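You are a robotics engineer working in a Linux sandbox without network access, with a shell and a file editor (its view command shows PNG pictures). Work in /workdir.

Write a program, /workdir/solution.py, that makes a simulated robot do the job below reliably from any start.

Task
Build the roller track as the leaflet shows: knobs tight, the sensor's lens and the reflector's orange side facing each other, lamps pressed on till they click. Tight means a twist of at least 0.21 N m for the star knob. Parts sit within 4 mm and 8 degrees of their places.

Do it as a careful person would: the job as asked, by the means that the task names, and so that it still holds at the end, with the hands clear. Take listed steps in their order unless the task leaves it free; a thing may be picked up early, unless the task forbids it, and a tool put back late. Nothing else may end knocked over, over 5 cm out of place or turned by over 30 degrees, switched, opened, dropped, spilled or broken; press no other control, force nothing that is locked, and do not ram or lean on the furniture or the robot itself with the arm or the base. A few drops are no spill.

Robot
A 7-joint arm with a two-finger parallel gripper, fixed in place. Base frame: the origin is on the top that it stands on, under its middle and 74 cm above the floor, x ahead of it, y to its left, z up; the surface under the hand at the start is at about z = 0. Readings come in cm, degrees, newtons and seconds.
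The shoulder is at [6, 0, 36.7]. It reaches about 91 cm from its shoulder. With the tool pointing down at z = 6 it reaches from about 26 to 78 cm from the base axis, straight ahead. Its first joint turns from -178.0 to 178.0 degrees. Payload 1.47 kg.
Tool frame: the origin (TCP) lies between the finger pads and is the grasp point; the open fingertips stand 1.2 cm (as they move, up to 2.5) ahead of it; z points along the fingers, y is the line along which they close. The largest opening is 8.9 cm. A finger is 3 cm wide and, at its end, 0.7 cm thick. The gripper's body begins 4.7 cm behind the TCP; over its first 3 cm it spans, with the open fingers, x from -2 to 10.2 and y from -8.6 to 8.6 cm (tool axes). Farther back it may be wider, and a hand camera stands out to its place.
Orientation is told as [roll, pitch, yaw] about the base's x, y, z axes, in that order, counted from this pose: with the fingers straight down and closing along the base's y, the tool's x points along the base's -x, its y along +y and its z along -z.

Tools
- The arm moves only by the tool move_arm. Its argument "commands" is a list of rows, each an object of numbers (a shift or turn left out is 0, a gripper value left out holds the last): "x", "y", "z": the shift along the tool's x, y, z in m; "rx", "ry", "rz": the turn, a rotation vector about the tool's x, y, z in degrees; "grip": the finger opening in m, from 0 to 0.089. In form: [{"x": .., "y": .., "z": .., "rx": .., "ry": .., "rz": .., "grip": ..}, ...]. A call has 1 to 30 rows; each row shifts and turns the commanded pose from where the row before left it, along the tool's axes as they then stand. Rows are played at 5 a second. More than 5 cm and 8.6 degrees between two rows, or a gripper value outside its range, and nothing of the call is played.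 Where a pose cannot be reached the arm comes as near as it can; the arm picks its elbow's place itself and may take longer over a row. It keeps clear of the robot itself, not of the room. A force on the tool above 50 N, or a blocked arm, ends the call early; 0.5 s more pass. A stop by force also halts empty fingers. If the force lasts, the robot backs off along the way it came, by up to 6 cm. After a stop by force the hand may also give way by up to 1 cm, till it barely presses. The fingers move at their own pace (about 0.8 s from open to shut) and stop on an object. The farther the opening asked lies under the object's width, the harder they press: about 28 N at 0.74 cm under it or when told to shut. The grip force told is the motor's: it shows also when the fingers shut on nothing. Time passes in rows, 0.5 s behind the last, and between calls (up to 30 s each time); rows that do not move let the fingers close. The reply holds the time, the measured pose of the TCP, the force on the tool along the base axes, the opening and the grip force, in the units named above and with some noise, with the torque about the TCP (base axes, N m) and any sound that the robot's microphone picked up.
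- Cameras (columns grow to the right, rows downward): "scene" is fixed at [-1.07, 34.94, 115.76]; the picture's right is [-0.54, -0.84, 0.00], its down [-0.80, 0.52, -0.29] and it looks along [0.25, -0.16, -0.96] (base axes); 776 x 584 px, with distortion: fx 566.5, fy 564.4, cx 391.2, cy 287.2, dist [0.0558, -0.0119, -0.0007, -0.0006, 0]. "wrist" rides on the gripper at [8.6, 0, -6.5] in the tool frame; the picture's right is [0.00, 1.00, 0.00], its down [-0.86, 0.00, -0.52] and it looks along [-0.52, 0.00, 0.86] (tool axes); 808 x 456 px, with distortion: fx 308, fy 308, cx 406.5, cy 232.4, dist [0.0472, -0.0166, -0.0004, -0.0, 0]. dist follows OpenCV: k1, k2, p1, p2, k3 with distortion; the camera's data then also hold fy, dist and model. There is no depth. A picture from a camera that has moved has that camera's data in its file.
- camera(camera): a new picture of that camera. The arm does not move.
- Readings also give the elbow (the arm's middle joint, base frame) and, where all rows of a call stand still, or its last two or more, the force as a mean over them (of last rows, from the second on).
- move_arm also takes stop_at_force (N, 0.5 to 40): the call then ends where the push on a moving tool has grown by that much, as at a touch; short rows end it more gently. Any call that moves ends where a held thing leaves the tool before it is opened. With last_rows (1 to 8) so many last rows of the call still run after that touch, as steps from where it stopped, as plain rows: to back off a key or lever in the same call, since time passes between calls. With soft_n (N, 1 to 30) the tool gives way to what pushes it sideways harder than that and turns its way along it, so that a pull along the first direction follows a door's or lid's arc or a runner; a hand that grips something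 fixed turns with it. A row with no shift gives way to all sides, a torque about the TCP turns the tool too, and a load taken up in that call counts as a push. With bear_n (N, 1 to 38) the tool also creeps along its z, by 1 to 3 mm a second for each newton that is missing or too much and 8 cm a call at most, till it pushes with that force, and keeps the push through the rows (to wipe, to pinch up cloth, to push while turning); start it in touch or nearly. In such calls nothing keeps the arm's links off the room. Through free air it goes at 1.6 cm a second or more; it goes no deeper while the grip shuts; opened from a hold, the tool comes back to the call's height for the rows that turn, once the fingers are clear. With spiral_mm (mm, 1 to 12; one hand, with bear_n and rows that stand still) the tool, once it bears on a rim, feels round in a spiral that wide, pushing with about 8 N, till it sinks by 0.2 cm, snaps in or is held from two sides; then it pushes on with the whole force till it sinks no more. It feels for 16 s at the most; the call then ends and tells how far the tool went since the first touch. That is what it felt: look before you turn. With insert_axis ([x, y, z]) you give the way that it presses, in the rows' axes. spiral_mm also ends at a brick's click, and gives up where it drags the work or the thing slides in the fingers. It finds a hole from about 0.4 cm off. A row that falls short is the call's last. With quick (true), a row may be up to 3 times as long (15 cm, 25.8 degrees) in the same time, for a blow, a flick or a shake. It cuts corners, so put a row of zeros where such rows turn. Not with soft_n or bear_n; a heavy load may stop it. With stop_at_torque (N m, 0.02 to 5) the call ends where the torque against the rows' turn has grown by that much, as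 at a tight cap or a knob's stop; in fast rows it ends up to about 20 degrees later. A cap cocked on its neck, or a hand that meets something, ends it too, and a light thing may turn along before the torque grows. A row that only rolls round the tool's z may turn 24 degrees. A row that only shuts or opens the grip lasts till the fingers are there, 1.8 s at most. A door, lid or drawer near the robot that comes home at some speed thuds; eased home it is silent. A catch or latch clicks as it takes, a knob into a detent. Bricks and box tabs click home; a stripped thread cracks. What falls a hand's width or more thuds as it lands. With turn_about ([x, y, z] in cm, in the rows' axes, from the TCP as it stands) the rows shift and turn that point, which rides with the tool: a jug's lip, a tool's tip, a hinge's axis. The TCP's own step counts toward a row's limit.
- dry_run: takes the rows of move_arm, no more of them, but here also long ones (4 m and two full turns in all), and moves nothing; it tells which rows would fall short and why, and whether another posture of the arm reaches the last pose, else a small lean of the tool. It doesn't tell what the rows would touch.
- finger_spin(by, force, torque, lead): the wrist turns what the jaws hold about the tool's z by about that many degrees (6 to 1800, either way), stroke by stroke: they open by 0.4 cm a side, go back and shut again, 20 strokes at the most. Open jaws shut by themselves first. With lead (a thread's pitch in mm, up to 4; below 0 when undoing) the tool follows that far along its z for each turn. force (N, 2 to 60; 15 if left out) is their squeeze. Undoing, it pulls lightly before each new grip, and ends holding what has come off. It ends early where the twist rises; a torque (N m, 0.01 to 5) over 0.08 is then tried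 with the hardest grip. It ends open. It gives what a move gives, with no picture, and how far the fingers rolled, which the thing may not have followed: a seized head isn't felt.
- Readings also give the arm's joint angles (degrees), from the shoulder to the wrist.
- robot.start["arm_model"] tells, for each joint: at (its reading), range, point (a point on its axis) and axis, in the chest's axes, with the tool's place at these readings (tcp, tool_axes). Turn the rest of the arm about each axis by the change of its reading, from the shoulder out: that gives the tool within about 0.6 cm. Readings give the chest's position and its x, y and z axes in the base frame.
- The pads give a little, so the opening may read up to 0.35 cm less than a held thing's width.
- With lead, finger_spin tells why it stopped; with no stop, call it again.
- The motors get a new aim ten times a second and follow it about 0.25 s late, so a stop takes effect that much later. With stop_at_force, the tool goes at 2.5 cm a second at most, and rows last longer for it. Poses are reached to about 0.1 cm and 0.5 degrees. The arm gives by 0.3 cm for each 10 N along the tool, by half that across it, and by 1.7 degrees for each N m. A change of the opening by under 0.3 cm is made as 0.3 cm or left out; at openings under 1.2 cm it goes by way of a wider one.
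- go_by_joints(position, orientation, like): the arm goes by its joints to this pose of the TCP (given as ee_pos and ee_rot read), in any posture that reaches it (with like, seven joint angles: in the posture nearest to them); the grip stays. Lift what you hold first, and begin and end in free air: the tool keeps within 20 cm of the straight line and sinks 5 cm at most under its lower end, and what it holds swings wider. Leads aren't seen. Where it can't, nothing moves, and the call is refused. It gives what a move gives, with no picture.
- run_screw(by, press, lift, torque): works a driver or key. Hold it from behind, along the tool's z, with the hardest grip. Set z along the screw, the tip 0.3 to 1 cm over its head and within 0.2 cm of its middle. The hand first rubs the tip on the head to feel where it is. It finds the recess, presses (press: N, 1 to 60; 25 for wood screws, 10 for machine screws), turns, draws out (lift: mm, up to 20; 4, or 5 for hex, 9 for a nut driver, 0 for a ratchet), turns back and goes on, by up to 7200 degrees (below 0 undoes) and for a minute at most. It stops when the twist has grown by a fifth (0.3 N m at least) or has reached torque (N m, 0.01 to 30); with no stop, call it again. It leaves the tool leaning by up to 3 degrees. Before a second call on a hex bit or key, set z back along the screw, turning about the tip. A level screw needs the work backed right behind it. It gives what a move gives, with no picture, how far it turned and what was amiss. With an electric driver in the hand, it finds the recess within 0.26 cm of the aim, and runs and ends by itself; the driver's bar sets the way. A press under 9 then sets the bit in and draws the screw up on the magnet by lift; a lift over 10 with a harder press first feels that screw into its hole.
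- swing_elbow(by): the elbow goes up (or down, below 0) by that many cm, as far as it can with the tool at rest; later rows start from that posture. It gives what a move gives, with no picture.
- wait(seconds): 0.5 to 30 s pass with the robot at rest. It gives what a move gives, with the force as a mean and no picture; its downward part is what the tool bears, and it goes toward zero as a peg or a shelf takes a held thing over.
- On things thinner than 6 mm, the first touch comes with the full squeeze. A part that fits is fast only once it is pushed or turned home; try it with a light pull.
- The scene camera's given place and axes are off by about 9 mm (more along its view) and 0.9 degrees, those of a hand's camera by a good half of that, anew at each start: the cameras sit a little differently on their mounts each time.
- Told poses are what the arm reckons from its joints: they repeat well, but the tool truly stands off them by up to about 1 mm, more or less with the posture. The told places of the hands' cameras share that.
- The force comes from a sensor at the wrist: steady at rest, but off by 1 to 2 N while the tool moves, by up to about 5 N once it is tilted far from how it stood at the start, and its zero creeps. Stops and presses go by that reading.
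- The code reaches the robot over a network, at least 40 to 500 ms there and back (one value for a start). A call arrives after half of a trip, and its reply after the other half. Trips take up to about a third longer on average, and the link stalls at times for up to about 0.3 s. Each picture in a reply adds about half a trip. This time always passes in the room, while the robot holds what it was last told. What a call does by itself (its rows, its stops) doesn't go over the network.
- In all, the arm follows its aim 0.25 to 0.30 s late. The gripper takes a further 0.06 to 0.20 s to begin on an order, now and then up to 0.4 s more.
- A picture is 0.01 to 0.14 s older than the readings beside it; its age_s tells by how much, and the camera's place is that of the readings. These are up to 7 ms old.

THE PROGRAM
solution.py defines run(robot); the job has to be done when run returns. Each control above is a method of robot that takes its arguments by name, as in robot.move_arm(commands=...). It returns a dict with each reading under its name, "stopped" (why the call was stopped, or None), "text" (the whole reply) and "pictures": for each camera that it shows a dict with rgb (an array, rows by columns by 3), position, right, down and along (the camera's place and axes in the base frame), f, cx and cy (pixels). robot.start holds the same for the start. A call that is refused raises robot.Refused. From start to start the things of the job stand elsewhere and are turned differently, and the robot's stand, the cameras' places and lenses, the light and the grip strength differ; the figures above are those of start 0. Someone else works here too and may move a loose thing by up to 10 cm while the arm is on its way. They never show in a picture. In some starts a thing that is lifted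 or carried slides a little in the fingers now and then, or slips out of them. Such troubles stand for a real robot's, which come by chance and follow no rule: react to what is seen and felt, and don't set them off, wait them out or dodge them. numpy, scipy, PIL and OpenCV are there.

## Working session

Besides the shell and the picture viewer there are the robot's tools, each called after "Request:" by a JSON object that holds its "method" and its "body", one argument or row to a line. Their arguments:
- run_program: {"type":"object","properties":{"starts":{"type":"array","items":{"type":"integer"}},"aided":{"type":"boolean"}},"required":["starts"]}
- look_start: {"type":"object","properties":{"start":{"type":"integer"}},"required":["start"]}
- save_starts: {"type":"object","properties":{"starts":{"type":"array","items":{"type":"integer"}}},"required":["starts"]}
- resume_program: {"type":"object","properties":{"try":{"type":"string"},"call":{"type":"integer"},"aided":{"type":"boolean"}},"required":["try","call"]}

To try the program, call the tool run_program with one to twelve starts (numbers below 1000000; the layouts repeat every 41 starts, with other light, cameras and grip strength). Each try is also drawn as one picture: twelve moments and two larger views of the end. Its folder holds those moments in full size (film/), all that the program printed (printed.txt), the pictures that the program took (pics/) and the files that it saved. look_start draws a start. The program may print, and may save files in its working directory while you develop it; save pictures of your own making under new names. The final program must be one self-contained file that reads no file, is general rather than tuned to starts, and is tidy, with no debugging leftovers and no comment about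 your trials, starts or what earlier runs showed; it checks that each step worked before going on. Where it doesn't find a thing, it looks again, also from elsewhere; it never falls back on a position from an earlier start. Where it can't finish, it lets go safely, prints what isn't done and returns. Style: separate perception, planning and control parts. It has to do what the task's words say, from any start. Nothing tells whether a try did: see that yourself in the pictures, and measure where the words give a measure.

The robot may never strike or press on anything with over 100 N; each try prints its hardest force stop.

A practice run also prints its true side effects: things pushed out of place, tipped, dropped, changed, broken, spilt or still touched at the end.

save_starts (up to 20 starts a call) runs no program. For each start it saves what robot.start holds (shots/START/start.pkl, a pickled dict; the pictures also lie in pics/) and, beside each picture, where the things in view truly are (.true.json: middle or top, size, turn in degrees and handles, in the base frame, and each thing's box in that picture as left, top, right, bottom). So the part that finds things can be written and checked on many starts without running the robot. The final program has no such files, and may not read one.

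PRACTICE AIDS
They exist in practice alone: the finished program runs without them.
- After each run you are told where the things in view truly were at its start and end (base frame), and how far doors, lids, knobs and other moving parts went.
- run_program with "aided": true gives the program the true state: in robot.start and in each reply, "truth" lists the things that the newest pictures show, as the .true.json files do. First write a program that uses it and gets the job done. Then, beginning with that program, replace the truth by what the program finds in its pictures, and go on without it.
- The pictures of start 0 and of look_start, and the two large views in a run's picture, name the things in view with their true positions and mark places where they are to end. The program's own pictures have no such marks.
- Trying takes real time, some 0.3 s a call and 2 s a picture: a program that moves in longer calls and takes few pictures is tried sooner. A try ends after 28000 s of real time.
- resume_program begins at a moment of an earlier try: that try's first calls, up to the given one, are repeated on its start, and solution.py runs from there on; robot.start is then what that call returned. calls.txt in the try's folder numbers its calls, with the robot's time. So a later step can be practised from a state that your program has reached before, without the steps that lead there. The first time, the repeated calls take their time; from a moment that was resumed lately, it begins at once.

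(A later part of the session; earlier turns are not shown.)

```bash
cd /workdir; cat src/i_grips.py src/k_arm.py
```

```text
# ======================================================================================
# Planning: grips, and the stations where parts are taken and left
# ======================================================================================

Grip = collections.namedtuple('Grip', 'tool point width cost')
Station = collections.namedtuple('Station', 'cost place tool opening empty loaded empty_joints loaded_joints')
Move = collections.namedtuple('Move', 'part grip pick drop step')

HOVER = 9.0
LEAST_GAP, AMPLE_GAP = 0.05, 0.45
SLIGHT_TILTS, ALL_TILTS = (0, -12, 12, -25, 25, -40, 40), range(-180, 180, 10)
# Where on the pads the pinched point may lie (the tool's x and z), and the cost of that.
PAD_SPOTS = [(0, 1.0, 0), (0, 1.75, 0.3), (-0.8, 1.75, 0.7), (0.8, 1.75, 0.7), (-1.2, 2.15, 3), (1.2, 2.15, 3)]
PALM_CORNERS = np.array([(x, y, z) for y in (-1, 1) for x, y, z in
                         ((10.9, 1.4 * y, -6.3), (10.9, 1.4 * y, -10), (2.8, 5.2 * y, -4.7), (-2, 5.2 * y, -4.7))])


def pinches(kind):
    """Where a part can be pinched: point, closing line, way of the fingers, width and cost."""
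    if kind in (STEEL_ROLLER, BRAKE_ROLLER):
        return [((0, 0, at), X, Y, 2.5, 0) for at in (0, -2, 2, -4, 4, -5.5, 5.5)]
    if kind is END_STOP:
        return [((0, at, 2.2), X, -Z, 0.4, 0) for at in (0, -2.5, 2.5)]
    if kind is RAIL:
        return [((2.1, at, height), X, -Z, 0.3, cost) for at in (0, -3, 3, -5.5, 5.5, -8, 8, -11, 11)
                for height, cost in ((1.4, 0), (1.8, 1.5))]
    if kind is KNOB:
        return [((0, 0, 3.25), X, -Z, 3.0, 0), ((0, 0, 1.1), X, -Z, 1.62, 1.5)]
    if kind in (SENSOR, REFLECTOR):
        return [(((kind.middle @ line) * line + 6.5 * Z), line, -Z, kind.size @ line, cost)
                for line, cost in ((Y, 0), (X, 0.5))] + [((0, 0, 3.2), line, -Z, 0.96, 3) for line in (X, Y)]
    return [((0, 0, 2.2), X, -Z, 3.7, 0)]


@functools.lru_cache(maxsize=None)
def grips(kind):
    """All ways to hold a kind of part. A rail is best held off its middle, where the camera sees a hole."""
    found = []
    for (point, line, way, width, cost), side, tilt, (x, z, spot_cost) in itertools.product(
            pinches(kind), (1, -1), SLIGHT_TILTS if kind.bar else ALL_TILTS, PAD_SPOTS):
        axes = np.c_[np.cross(side * line, way), side * line, way] @ spin(1, tilt)
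        tool = pose(point - axes @ (x, 0, z), axes)
        hand = np.r_[finger_skin(round(width + 0.15, 1), 0.5), PALM_SKIN]
        if (side > 0 or kind.bar or not kind.round) and kind.shape.distance(apply(tool, hand), 0.5).min() > 0:
            lever = (kind.middle - point) @ axes[:, 0] + (5.5 if kind is RAIL else 0)
            found.append(Grip(tool, np.array(point, float), width, cost + spot_cost + (lever / 2.8) ** 2 * bool(kind.bar)))
    return found


def suits(grip, step):
    """Whether a grip can do a step's fixing: turning and pressing need the tool on the part's axis."""
    if step.fixing == 'laid':
        return True
    return np.hypot(*grip.tool[:2, 3]) < 0.05 and (step.fixing == 'clicked' or grip.tool[2, 3] > 4.8)


def like_poses(kind):
    """The turns that leave a part looking the same."""
    spins = [turned(2, turn) for turn in range(0, 360, 10 if kind.round else 180 if kind is END_STOP else 360)]
    return np.array(spins + [turn @ turned(0, 180) for turn in spins if kind.round and kind.bar])


def ways_out(kind, place, room):
    """Ways to lift a part clear, as lists of motions: straight up, else first a little up and aside."""
    points = apply(place, kind.points)
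    slack = min(room.gaps(points).min(), 0) - 0.12
    up = [pose(height * Z) for height in np.arange(0.3, HOVER, 0.5)]
    if room.swept(up, points).min() > slack:
        return [[np.eye(4), pose(HOVER * Z)]]
    hub, length, chance = pose(apply(place, kind.middle)), kind.size.max(), np.random.default_rng(0)
    sidesteps = np.c_[chance.normal(0, 1, (4000, 2)) * chance.choice((1.5, 4, 0.4 * length), (4000, 1)),
                      chance.choice((0, 0, 8, 30), 4000) * chance.normal(0, 1, 4000), chance.choice((0.4, 1, 1.7, 2.4), 4000)]
    sidesteps = sidesteps[np.argsort(np.linalg.norm(sidesteps * (1, 1, length / 110, 1), axis=1))]
    found = []
    for batch in np.split(sidesteps, 40):
        ends = np.array([hub @ flat_pose(*sidestep) @ inverse(hub) for sidestep in batch])
        for height in (0, 2, 4, 1, 3, 5, 7):
            ends = ends[room.swept(pose(height * Z) @ ends, points, 0.5) > 0.3] if len(ends) else ends
        for end in ends:
            way = [np.eye(4), pose(end[2, 3] * Z), end, shifted(end, HOVER * Z)]
            poses = [step @ inverse(hub) for step in along([motion @ hub for motion in way], 0.4)]
            if all(apart(end @ hub, other[2] @ hub)[0] > 1.5 for other in found) and room.swept(poses, points, 0.5).min() > slack:
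                found.append(way)
        if len(found) >= 5:
            break
    return found[:5]


class Site:
    """One end of a move: the poses that the part may have there, and the room about them."""

    def __init__(self, kind, places, costs, obstacles, failures, ways=None, lean=62):
        alike = like_poses(kind)
        self.kind, self.room, self.failures, self.lean = kind, Room(obstacles), failures, lean
        self.places = (np.array(places)[:, None] @ alike).reshape(-1, 4, 4)
        self.costs = np.repeat(costs, len(alike))
        self.ways = [[np.eye(4), pose(HOVER * Z)]] if ways is None else ways

    def prospects(self, grip):
        """A lower bound on the cost of each pose with a grip; endless where the hand would meet the bench."""
        tools = self.places @ grip.tool
        lean, roll = np.degrees([np.arccos(np.clip(-tools[:, 2, 2], -1, 1)), np.arcsin(np.clip(tools[:, 2, 1], -1, 1))])
        tips = [(x, y * (grip.width / 2 + 0.65), hand_tip(grip.width)) for x in (-1.55, 1.55) for y in (-1, 1)]
        above = [(tools[:, 2, :3] @ np.transpose(points)).min(1) + tools[:, 2, 3] for points in (tips, PALM_CORNERS)]
        costs = self.costs + (lean / 22) ** 2 + (roll / 20) ** 2 + 0.5 * (1 - (tools[:, :2, 0] * unit(tools[:, :2, 3])).sum(1))
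        for failure in self.failures:
            costs = costs + 4 * ((np.linalg.norm(tools[:, :3, 3] - failure[:3, 3], axis=1) < 1.5)
                                 & ((tools[:, :3, :3] * failure[:3, :3]).sum((1, 2)) > 2.9))
        return np.where((lean < self.lean) & (above[0] > 0.1) & (above[1] > 0.8), costs, np.inf)

    def best_station(self, grip, bound=np.inf, near=None):
        prospects, best = self.prospects(grip), None
        for i in np.argsort(prospects)[:60]:
            if not prospects[i] + 1.0 < bound:
                break
            station = self.station(self.places[i], grip, prospects[i], bound, near)
            if station:
                best, bound = station, station.cost
        return best

    def station(self, place, grip, cost, bound, near):
        tool = place @ grip.tool
        if self.room.hand_gap([tool], grip.width) < LEAST_GAP:
            return None
        options = [(joints, effort / 3) for joints, effort in easy_postures(tool, near) if cost + effort / 3 < bound]
        if not options:
            return None
        gap, opening, empty = self.empty_way(place, tool, grip.width)
        ways = ([motion @ tool for motion in way] for way in self.ways if gap > LEAST_GAP)
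        loaded = next((way for way in ways if self.room.hand_gap(along(way), grip.width) > LEAST_GAP), None)
        cost += (max(AMPLE_GAP - gap, 0) / 0.17) ** 2
        for joints, effort in options:
            if loaded and cost + effort < bound:
                passed = [slide(joints, way[1:]) for way in (empty, loaded)]
                if all(postures_ is not None and self.room.limb_gaps(postures_).min() > 1 for postures_ in passed):
                    return Station(cost + effort, place, tool, opening, empty, loaded, passed[0][-1], passed[1][-1])
        return None

    def empty_way(self, place, tool, width):
        """The roomiest way for the open hand away from a part: its least gap, the opening and the poses."""
        room, back = Room(self.room.obstacles + self.kind.shape.at(place)), -tool[:3, 2]
        ways = [[back * HOVER]] if back[2] > 0.999 else [[back * HOVER], [Z * HOVER], [back * 3.5, back * 3.5 + Z * 7]]
        best = (-np.inf, None, None)
        for opening in sorted({max(width + spare, 1.4) for spare in (1.8, 1.2, 0.75)}, reverse=True):
            there = min(room.hand_gap([tool], opening), AMPLE_GAP)
            for way in ways:
                if there > max(best[0], LEAST_GAP) + 0.02:
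                    path = [tool] + [shifted(tool, by) for by in way]
                    if room.hand_gap(path[-1:], opening) < 0.95:
                        path.append(shifted(path[-1], 5 * Z))
                    gap = min(room.hand_gap(along(path), opening), AMPLE_GAP)
                    best = (gap, opening, path) if gap > best[0] else best
        return best


class Planner:
    """Chooses the next move toward a step: the fitting itself, a regrip on the bench, or making room."""

    def __init__(self, scene):
        self.scene = scene
        self.failures = []

    def source(self, part, *without, extra=None):
        obstacles = self.scene.obstacles(part, *without)
        obstacles = obstacles if extra is None else obstacles + extra
        return Site(part.kind, [part.pose], [0.0], obstacles, self.failures, ways_out(part.kind, part.pose, Room(obstacles)))

    def destination(self, part, step, *without):
        return Site(step.kind, [self.scene.frame @ step.place], [0.0], self.scene.obstacles(part, *without), self.failures,
                    lean=step.lean)

    def parking(self, part, rests):
        """A site on the bare bench, in easy reach and well away from other things."""
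        kind, frame = part.kind, self.scene.frame
        obstacles = self.scene.obstacles(part)
        cells = np.array([(x, y, 0) for x in np.arange(-36.0, 30, 4) for y in np.arange(-52.0, 53, 4)])
        places = np.array([frame @ flat_pose(x, y, yaw) @ rest for (x, y, _), rest in itertools.product(cells, rests)
                           for yaw in range(0, 360, 360 if kind.round and abs(rest[2, 2]) > 0.9 else 30)])
        costs = (((np.linalg.norm(places[:, :2, 3], axis=1) - 48) / 11) ** 2
                 + np.linalg.norm(places[:, :3, 3] - part.middle(), axis=1) / 25
                 + (not kind.bar) * np.maximum((places[:, :2, 2] * unit(places[:, :2, 3])).sum(1), 0))
        points = places[:, None, :3, 3] + kind.points[::len(kind.points) // 24] @ np.swapaxes(places[:, :3, :3], 1, 2)
        free = np.minimum((obstacles + TRACK.at(frame)).distance(points, 9.0).min(1),
                          2 * (BENCH - np.abs(apply(inverse(frame), points)[..., :2])).min((1, 2)) - 3)
        costs = np.where(free > 2.5, costs + (np.maximum(9 - free, 0) / 2.5) ** 2, np.inf)
        best = np.argsort(costs)[:6 if kind.round and len(rests) == 1 and not kind.bar else 70]
        return Site(kind, places[best], costs[best] - costs[best[0]], obstacles, self.failures)

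    def transfer(self, part, source, target, step=None):
        """The cheapest move of a part between two sites, or None."""
        options = [(grip, source.prospects(grip).min()) for grip in grips(part.kind) if step is None or suits(grip, step)]
        options = [(grip, here, target.prospects(grip).min()) for grip, here in options if here < np.inf and source.ways]
        best, bound = None, np.inf
        for grip, here, there in sorted(options, key=lambda option: option[0].cost + option[1] + option[2]):
            if not grip.cost + here + there + 2.0 < bound:
                break
            pick = source.best_station(grip, bound - grip.cost - there)
            drop = pick and target.best_station(grip, bound - grip.cost - pick.cost)
            if drop:
                best, bound = Move(part, grip, pick, drop, step), grip.cost + pick.cost + drop.cost
        if best and abs(best.pick.loaded_joints[4] - best.drop.loaded_joints[4]) > 100:
            alike = source.best_station(best.grip, best.pick.cost + 3, best.drop.loaded_joints)
            best = best._replace(pick=alike or best.pick)
        return best

    def put_aside(self, part, source=None):
        """A move of a part to the bare bench: upright if it can be, else on its side, else as it is."""
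        source, rests = source or self.source(part), part.kind.rests
        choices = [rests[:1]] if part.kind.bar else [rests[:1], rests[1:-1], rests[-1:]]
        return next(filter(None, (self.transfer(part, source, self.parking(part, choice)) for choice in choices)), None)

    def next_move(self, step):
        scene, goal = self.scene, apply(self.scene.frame, step.place[:3, 3])
        parts = sorted(scene.loose(step.kind), key=lambda part: np.linalg.norm(part.middle() - goal) - 10 * part.score
                       - 100 * (not step.kind.bar and part.pose[2, 2] > 0.9))
        sources = {}
        for part in parts:
            sources[part] = self.source(part)
            move = self.transfer(part, sources[part], self.destination(part, step), step)
            if move:
                return move
        moves = itertools.chain((self.put_aside(part, sources[part]) for part in parts),
                                (self.make_room(part) for part in parts))
        return next(filter(None, moves), None)

    def make_room(self, part):
        """A move that takes a neighbour out of the way of a part that cannot be picked."""
        points = apply(part.pose, part.kind.points)
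        gaps = {other: other.solid().distance(points, 12.0).min() for other in self.scene.loose() if other is not part}
        near = sorted((other for other in gaps if gaps[other] < 11), key=gaps.get)
        decisive = [other for other in near if self.put_aside(part, self.source(part, other))]
        return next(filter(None, map(self.put_aside, decisive or near)), None)

    def in_the_way(self, part):
        """Whether the growing track would cover a loose part or shut it in."""
        track, points = TRACK.at(self.scene.frame), apply(part.pose, part.kind.points)
        local = np.abs(apply(inverse(self.scene.frame), points)[:, :2])
        if (local < (9.0, 20.5)).all(1).mean() > 0.2 or track.distance(points).min() < 0.3:
            return True
        return (local < (19.0, 26.0)).all(1).any() and not self.put_aside(part, self.source(part, extra=track))

    def clearing_move(self):
        """A move that frees the frame of a loose part, if one is needed and can be made."""
        for part in self.scene.loose():
            if not part.clear:
                move = self.in_the_way(part) and (self.put_aside(part) or self.make_room(part))
                if move:
                    return move
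                part.clear = True
        return None

    def regrip(self, part, step):
        """A move that takes a part where it sits in the track, to fix it there."""
        site = Site(part.kind, [part.pose], [0.0], self.scene.obstacles(part), self.failures, [[np.eye(4)] * 2], step.lean)
        return self.transfer(part, site, site, step)

    def set_down(self, part, grip):
        """A move that puts a held part on the bare bench, or None."""
        stations = (self.parking(part, [rest]).best_station(grip) for rest in part.kind.rests)
        drop = next(filter(None, stations), None)
        return drop and Move(part, grip, None, drop, None)


# ======================================================================================
# Control: the arm, its fingers and its camera
# ======================================================================================

class Setback(Exception):
    """Something did not go as planned; the job looks again at the parts in doubt and goes on from what it sees."""

    def __init__(self, what, doubtful=()):
        super().__init__(what)
        self.doubtful = list(doubtful)


class Arm:
    def __init__(self, robot):
        self.robot = robot
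        self.camera = Camera()
        self.latched = False
        self.take(robot.start)
        self.seat = inverse(self.tool) @ View(self.picture(), self.camera).told

    def take(self, reply, aim=None):
        """Keeps a reply's readings. Rows count from the commanded pose, which aim keeps track of."""
        self.reply = reply
        self.tool = pose(reply['ee_pos'], Rotation.from_euler('xyz', reply['ee_rot'], degrees=True).as_matrix() @ DOWN)
        self.joints = np.array(reply['joint angles'], float)
        self.force = np.array(reply['wrist_force'], float)
        self.opening = reply['width']
        self.stopped = reply['stopped']
        for sound in re.findall('snap|click|pop', ' '.join(re.findall(r'heard:.*', reply['text']))):
            self.latched = sound != 'pop'
        far, turn = (np.inf, np.inf) if aim is None or self.stopped else apart(aim, self.tool)
        self.aim = nudged(aim, 0.2 * difference(aim, self.tool)) if far < 0.3 and turn < 1.2 else self.tool

    def rows(self, poses):
        rows = []
        for before, after in zip([self.aim] + poses, poses):
            step = inverse(before) @ after
            values = np.r_[step[:3, 3] / 100, Rotation.from_matrix(step[:3, :3]).as_rotvec(degrees=True)]
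            rows.append(dict(zip(('x', 'y', 'z', 'rx', 'ry', 'rz'), values.tolist())))
        return rows

    def follow(self, path, pace=4.5, **options):
        """Moves straight from pose to pose, pace cm a row at most; tells whether it arrived."""
        poses = []
        for before, after in zip([self.aim] + path, path):
            poses += between(before, after, pace, 8.0)
        for first in range(0, len(poses), 30):
            batch = poses[first:first + 30]
            far, turn = apart(self.aim, batch[0])
            if far > 4.95 or turn > 8.5:
                return False
            self.take(self.robot.move_arm(commands=self.rows(batch), **options), batch[-1])
            if self.stopped:
                return False
        far, turn = apart(self.tool, path[-1])
        return far < 0.5 and turn < 2.5

    def jump(self, tool, joints):
        """Goes by the joints to a pose; tells whether it arrived."""
        angles = Rotation.from_matrix(tool[:3, :3] @ DOWN).as_euler('xyz', degrees=True)
        try:
            self.take(self.robot.go_by_joints(position=tool[:3, 3].tolist(), orientation=angles.tolist(),
                                              like=joints.tolist()), tool)
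        except self.robot.Refused:
            return False
        return not self.stopped and apart(self.tool, tool)[0] < 1.0

    def grip(self, opening):
        self.take(self.robot.move_arm(commands=[{'grip': float(np.clip(opening, 0, WIDE)) / 100}]), self.aim)

    def picture(self):
        return self.robot.camera(camera='wrist')['pictures']['wrist']

    def look(self):
        view = View(self.picture(), self.camera, opening=self.opening)
        view.tool = view.told @ inverse(self.seat)
        return view

    def feel(self, spiral):
        """Bears down lightly and feels round for the way in."""
        down = (-self.aim[2, :3]).tolist()
        self.take(self.robot.move_arm(commands=[{}, {}], bear_n=10, spiral_mm=spiral, insert_axis=down))

    def push(self, force):
        """Pushes along the fingers with a force, giving way to the sides."""
        self.take(self.robot.move_arm(commands=[{}] * 10, bear_n=force, soft_n=3))

    def screw(self, by, torque, lead):
        """Turns what the fingers hold; tells whether the torque was reached."""
        self.take(self.robot.finger_spin(by=by, force=20, torque=torque, lead=lead))
        return 'rose to the torque' in self.reply['text']
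```

```bash
cd /workdir; cat src/m_job.py; cat v/plan.py
```

```text
# ======================================================================================
# Control: looking, taking, fitting
# ======================================================================================

UNSEEN = union([box((-45, 45), (-70, 70), (0, 14), PLAIN), box((24, 60), (-90, 90), (0, 28), PLAIN), WALL])


class Worker:
    """Carries out looks and moves, and checks each of them."""

    def __init__(self, robot):
        self.arm = Arm(robot)
        self.scene = self.planner = None
        self.held = self.grip = None
        self.way_out = []
        self.fixed = set()

    def travel(self, goal, obstacles=None):
        """Goes to a posture on a free route, with whatever the hand holds."""
        arm = self.arm
        room = Room(self.scene.obstacles(self.held) if obstacles is None else obstacles)
        load = apply(inverse(self.grip.tool), self.held.kind.points[::3]) if self.held else NO_POINTS
        shunned = []
        for attempt in range(5):
            corners = room.route(arm.joints, goal, arm.opening, load, shunned)
            if corners is None:
                break
            bend = (2.5 if self.held else 6.0) / (1 + attempt)
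            stops = [stop for a, b in zip([arm.joints] + corners, corners) for stop in hops(a, b, bend)]
            missed = next((stop for stop in stops if not self.hop(stop, room, load)), None)
            if missed is None:
                return
            shunned.append((arm.joints + missed) / 2)
        raise Setback('the arm did not get through')

    def hop(self, joints, room, load):
        """Goes to a posture by the joints, else by rows if these stay in free room; tells whether it arrived."""
        arm, tool = self.arm, tool_at(joints)
        arrived = arm.jump(tool, joints)
        self.check_hold()
        passed = None if arrived else slide(arm.joints, [tool])
        if passed is not None and np.abs(passed[-1] - joints).max() < 45 and room.leeway(passed, arm.opening, load)[0].min() > 1:
            arrived = arm.follow([tool], 2.0, stop_at_force=15)
            self.check_hold()
        return arrived

    def check_hold(self):
        if self.held and self.arm.opening < 0.5 * self.grip.width:
            raise Setback(f'the {self.held.kind.name} slipped out of the fingers')

    def views_from(self, postures_, obstacles=None):
        views = []
        self.arm.grip(WIDE)
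        for joints in postures_:
            with contextlib.suppress(Setback):
                self.travel(joints, obstacles)
                views.append(self.arm.look())
        return views

    def survey_views(self, frame, turn=0):
        return self.views_from([posture(tool)[0] for tool in survey_poses(frame, turn)], UNSEEN.at(frame) + PEDESTAL)

    def views_of(self, spot, turn=0):
        room = Room(self.scene.obstacles())
        return self.views_from(viewing_postures(spot, self.arm.seat, room, self.arm.joints, turn))

    def get_bearings(self, start_pictures):
        """Finds the frame, learns how the hand's camera sits, and takes stock of the bench."""
        overhead = View(start_pictures['scene'], Camera())
        overhead.camera.balance([overhead.rgb])
        frame, score = spot_frame([overhead])
        frame = frame if score > 0.2 else flat_pose(35, 0, 0)
        for attempt in range(4):
            views = self.survey_views(frame, 7 * attempt)
            self.arm.camera.balance([view.rgb for view in views])
            rough, (frame, _) = frame, spot_frame(views)
            if apart(rough, frame)[1] < 15:
                views += self.views_from(calibration_poses(frame), UNSEEN.at(frame) + PEDESTAL)
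                frame, score = calibrate(frame, views, self.arm.camera)
                if score > 0.5:
                    self.scene = Scene(frame)
                    self.planner = Planner(self.scene)
                    return self.take_stock(views)
        raise Setback('the frame was not found')

    def take_stock(self, views):
        """Finds the furniture and all loose parts anew; looks closer at those that are in doubt."""
        scene = self.scene
        scene.find_furniture(views)
        scene.search(views, scene.loose())
        for part in scene.loose():
            if part in scene.parts and (part.score < SURE or not part.front_known):
                self.look_again([part], part.middle(), older=views)

    def look_again(self, parts, spot, older=(), turn=0):
        """Looks about a spot from several sides, to find some parts anew and any that are missing."""
        scene, views = self.scene, self.views_of(spot, turn)
        parts = parts + scene.displaced(views)
        scene.search(views + list(older), parts, spot)
        if any(scene.missing(part.kind) for part in parts):
            scene.search(views + list(older), [], spot, SLOPES)

    def withdraw(self):
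        """Leads the hand out of a tight place on the way that was planned for that."""
        way, self.way_out = self.way_out, []
        if way:
            self.arm.follow(way, 0.8, stop_at_force=20 if self.held else 10)

    def approach(self, move):
        """Brings the open fingers about a part, checking by sight on the way; gives the correction to the plan."""
        arm, scene, part = self.arm, self.scene, move.part
        arm.grip(move.pick.opening)
        self.travel(move.pick.empty_joints)
        planned, view = part.pose, arm.look()
        scene.prepare([view])
        part.pose, score = scene.refitted(part, view)
        far, turn = apart(planned @ pose(part.kind.middle), part.pose @ pose(part.kind.middle))
        strays = scene.strays(view, part)
        if not part.trusted and (score < 0.35 or far > 0.6 or turn > 8):
            part.pose, strays = planned, strays + [part]
        for stray in strays:
            stray.doubted = True
        if strays:
            raise Setback(f'the {strays[0].kind.name} is not where it was', strays)
        correction = part.pose @ inverse(planned)
        way = [correction @ tool for tool in move.pick.empty]
        self.way_out = way[1:]
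        if not arm.follow(way[::-1], 0.6, stop_at_force=10):
            self.planner.failures.append(move.pick.tool)
            raise Setback(f'the fingers did not get to the {part.kind.name}', [part])
        return correction

    def grasp(self, move):
        arm, part, grip = self.arm, move.part, move.grip
        correction = self.approach(move)
        arm.grip(0)
        if not grip.width - max(0.2, 0.15 * grip.width) < arm.opening < grip.width + 0.3:
            self.planner.failures.append(move.pick.tool)
            arm.grip(move.pick.opening)
            raise Setback(f'the fingers did not close on the {part.kind.name}', [part])
        self.held, self.grip = part, grip
        return correction

    def take(self, move):
        arm, correction = self.arm, self.grasp(move)
        lifted = arm.follow([correction @ tool for tool in move.pick.loaded[1:]], 0.6, stop_at_force=15)
        self.check_hold()
        if not lifted:
            self.planner.failures.append(move.pick.tool)
            arm.follow([correction @ move.pick.tool], 0.3, stop_at_force=8)
            self.let_go(move.pick.opening)
            raise Setback(f'the {move.part.kind.name} is caught', [move.part])
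        self.way_out = []

    def let_go(self, opening):
        part, self.held = self.held, None
        part.pose, part.doubted, part.trusted = self.arm.tool @ inverse(self.grip.tool), False, False
        self.arm.grip(opening)

    def sight(self):
        """Looks at the part in the fingers and corrects the grip; gives the view."""
        view = self.arm.look()
        tool, score = self.scene.held_pose(self.held, self.grip, view)
        if score > 0.2:
            point = apply(tool @ inverse(self.grip.tool), self.grip.point)
            self.grip = self.grip._replace(tool=tool, point=point)
        return view

    def line_up(self, move):
        """Brings the held part just over its place, correcting by sight; gives the tool's pose for that place."""
        arm, scene, step, views = self.arm, self.scene, move.step, []
        for height in (HOVER - 3, (step.entry if step else 0) + 1.0, None):
            views.append(self.sight())
            place = move.drop.place
            if step:
                held = self.held.kind.shape.at(arm.tool @ inverse(self.grip.tool))
                place = scene.frame_near(step, views[-1:], held) @ inverse(scene.frame) @ place
            tool = place @ self.grip.tool
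            there = arm.follow([shifted(tool, Z * (height or (step.entry if step else 0) + 0.8))], 0.6, stop_at_force=10)
            self.check_hold()
            if not there:
                self.planner.failures.append(move.drop.tool)
                raise Setback(f'the {self.held.kind.name} did not get to its place')
        return tool

    def lower(self, tool):
        """Lowers the held part till it bears; gives how far it then is above its place."""
        self.arm.follow([shifted(tool, -0.5 * Z)], 0.15, stop_at_force=7)
        self.check_hold()
        return self.arm.tool[2, 3] - tool[2, 3]

    def fix(self, step, tool):
        """Lays, screws or clicks the held part into its place; tells whether it went in."""
        arm = self.arm
        arm.latched = False
        above = self.lower(tool)
        if step.fixing == 'screwed':
            if above > step.entry + 0.3:
                return False
            if any(arm.screw(1080, KNOB_TORQUE, KNOB_LEAD) for _ in range(4)):
                self.fixed.add(step)
            return True
        if above > 0.33:
            arm.feel(3 if step.fixing == 'clicked' else 4)
            self.check_hold()
        seated = arm.tool[2, 3] - tool[2, 3] < 0.33
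        return self.click(step) if seated and step.fixing == 'clicked' else seated

    def click(self, step):
        """Presses the held lamp home and listens for it. One that stays silent is eased off and pressed again."""
        arm = self.arm
        for _ in range(2):
            arm.push(LAMP_PUSH)
            arm.push(2)
            self.check_hold()
            if arm.latched:
                self.fixed.add(step)
                return True
            arm.follow([shifted(arm.aim, 0.45 * Z)], 0.15)
        return False

    def deliver(self, move):
        """Carries the held part to the bench or into the track, lets go and checks by sight."""
        arm, step = self.arm, move.step
        self.travel(move.drop.loaded_joints)
        for _ in range(3):
            self.way_out = move.drop.loaded[-1:]
            tool = self.line_up(move)
            if self.fix(step, tool) if step else self.lower(tool) < 0.6:
                return self.leave(move)
            self.way_out = [shifted(arm.aim, Z * (move.drop.loaded[-1][2, 3] - arm.aim[2, 3]))]
            self.withdraw()
            self.check_hold()
        self.planner.failures.append(move.drop.tool)
        raise Setback(f'the {move.part.kind.name} does not go in')

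    def leave(self, move):
        arm, scene, part, step = self.arm, self.scene, move.part, move.step
        self.let_go(move.drop.opening)
        self.way_out = [arm.aim @ inverse(move.drop.tool) @ tool for tool in move.drop.empty[1:]]
        self.withdraw()
        if step and step.fixing == 'clicked' and not arm.latched:
            self.fixed.discard(step)
        part.pose, view = move.drop.place, arm.look()
        scene.prepare([view])
        part.pose, score = scene.refitted(part, view)
        if score < 0.3 or (step and not self.is_done(step, part)):
            raise Setback(f'the {part.kind.name} does not sit as it should', [part])
        part.score, part.step, part.clear = max(score, SURE), step, True

    def is_done(self, step, part):
        return sits(step, part.pose, self.scene.frame) and (step.fixing == 'laid' or step in self.fixed)

    def set_down(self):
        """Gets rid of the held part: on the bare bench if it can be, else gently where the hand is."""
        part = self.held
        move = self.planner.set_down(part, self.grip)
        if move:
            with contextlib.suppress(Setback):
                return self.deliver(move)
        if self.held:
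            start = self.arm.aim
            self.arm.follow([shifted(start, -start[2, 3] * Z)], 0.3, stop_at_force=7)
            self.let_go(self.grip.width + 1.5)
            self.way_out = [shifted(self.arm.aim, HOVER * Z)]
        self.withdraw()
        raise Setback(f'the {part.kind.name} was left where the hand was', [part])


# ======================================================================================
# The job
# ======================================================================================

class Job:
    """Works through the leaflet; after a setback it looks again and goes on from what it sees."""

    def __init__(self, robot):
        self.worker = Worker(robot)
        self.start_pictures = robot.start['pictures']
        self.surveys = 0

    def open_steps(self):
        return [step for step in STEPS if not (self.worker.scene and self.worker.scene.fitted(step))]

    def survey(self):
        worker, self.surveys = self.worker, self.surveys + 1
        views = worker.survey_views(worker.scene.frame, (9, -6, 4, -10)[self.surveys % 4])
        worker.take_stock(views)
        worker.scene.search(views, [], None, SLOPES)

    def advance(self, step):
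        """Makes one move toward a step."""
        worker, scene, planner = self.worker, self.worker.scene, self.worker.planner
        for part in scene.loose(step.kind):
            far, turn = misfit(step, part.pose, scene.frame)
            if worker.is_done(step, part):
                part.step = step
                return
            move = step.fixing != 'laid' and far < step.entry + 0.3 and turn < 8 and planner.regrip(part, step)
            if move:
                worker.grasp(move)
                worker.fix(step, worker.arm.aim)
                return worker.leave(move._replace(drop=move.drop._replace(place=scene.frame @ step.place)))
        move = planner.clearing_move() or planner.next_move(step)
        if move is None:
            return self.survey()
        if not move.part.front_known:
            move.part.front_known = True
            return worker.look_again([move.part], move.part.middle(), turn=40)
        worker.take(move)
        worker.deliver(move)

    def recover(self, setback):
        worker, doubtful = self.worker, setback.doubtful
        spot = doubtful[0].middle() if doubtful else None
        if worker.held and worker.arm.opening < 0.5 * worker.grip.width:
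            doubtful, spot = [worker.held], worker.arm.tool[:3, 3] * (1, 1, 0) + 2 * Z
            worker.let_go(worker.grip.width + 1.5)
            worker.scene.parts.remove(doubtful[0])
        worker.withdraw()
        if worker.held:
            worker.set_down()
        if doubtful:
            worker.look_again(doubtful, spot)
            if any(worker.scene.missing(part.kind) for part in doubtful):
                self.survey()

    def attempt(self, action, *arguments):
        """Runs an action, and recovers from it and from the recovery if need be."""
        for _ in range(4):
            try:
                return action(*arguments)
            except Setback as setback:
                print(f'Looking again: {setback}.')
                action, arguments = self.recover, (setback,)

    def build(self):
        self.worker.get_bearings(self.start_pictures)
        if any(map(self.worker.scene.missing, KINDS)):
            self.survey()
        tries = collections.Counter()
        while self.open_steps() and self.surveys < 8:
            step = self.open_steps()[0]
            tries[step] += 1
            if tries[step] > 20:
                break
            self.attempt(self.advance, step)
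            if not self.open_steps():
                self.attempt(self.worker.look_again, [], apply(self.worker.scene.frame, (0, 0, 6)))

    def finish(self):
        """Leaves the hand empty and clear of the work, and tells what is not done."""
        worker = self.worker
        with contextlib.suppress(Setback):
            worker.withdraw()
            if worker.held:
                worker.set_down()
        if worker.scene:
            with contextlib.suppress(Setback):
                worker.travel(calibration_poses(shifted(worker.scene.frame, 8 * Z))[1])
        left = self.open_steps()
        print('Not done: ' + ', '.join(step.name for step in left) + '.' if left else 'The roller track is built.')


def run(robot):
    job = Job(robot)
    try:
        job.build()
    except (Setback, robot.Refused) as trouble:
        print(f'Stopped: {trouble}.')
    job.finish()
from dev import *
def lean(T): return int(round(angle_between(T[:3,2],-Z)))
def cost(m): return m.grip.cost+m.pick.cost+m.drop.cost
def show(m,t):
    if not isinstance(m,Move): return f'SHOVE({m.part.kind.name[:4]} {t:.0f}s)'
    return f"{m.part.kind.name[:4]}{'>'+m.step.name[-1] if m.step else '_park'}[{lean(m.pick.tool)},{lean(m.drop.tool)} c{cost(m):.0f}{' side' if len(m.pick.loaded)>2 else ''}{' flip' if abs(m.pick.loaded_joints[4]-m.drop.loaded_joints[4])>110 else ''}{'' if t<6 else ' %.0fs'%t}]"
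if __name__=='__main__':
  for n in sys.argv[1:]:
    sc=loadscene(n);pl=Planner(sc);t0=time.time();out=[];q=np.array([92.6,-41.9,-60.5,118.0,-35.7,86.4,-137.9]);moves=0
    def do(m,t):
        global q,moves
        s=show(m,time.time()-t);moves+=1
        if not isinstance(m,Move): out.append(s);m.part.pose=m.place;m.part.clear=False;return
        if Room(sc.obstacles()).route(q,m.pick.empty_joints,m.pick.opening) is None: s+='!NOROUTE1'
        if Room(sc.obstacles(m.part)).route(m.pick.loaded_joints,m.drop.loaded_joints,m.grip.width,apply(inverse(m.grip.tool),m.part.kind.points[::3])) is None: s+='!NOROUTE2'
        q=m.drop.empty_joints;m.part.pose=m.drop.place;m.part.step=m.step;m.part.clear=True
        if (not m.step and m.part.kind is not KNOB) or cost(m)>(7 if m.step else 12) or '!' in s or 'side' in s or 's]' in s or 'flip' in s: out.append(s)
    for st in STEPS:
        for k in range(7):
            t=time.time();m=pl.clearing_move() or pl.next_move(st)
            if not m: savescene(sc,f'{n}_{STEPS.index(st)}');out.append(f'**NONE {st.name} {STEPS.index(st)} {time.time()-t:.0f}s');break
            if k==1 and st.kind is not KNOB: savescene(sc,f'{n}_{STEPS.index(st)}')
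            do(m,t)
            if sc.fitted(st): break
        else: out.append(f'**LOOP {st.name}')
    print(n,' '.join(out),f'{moves} moves {time.time()-t0:.0f}s',flush=True)
```

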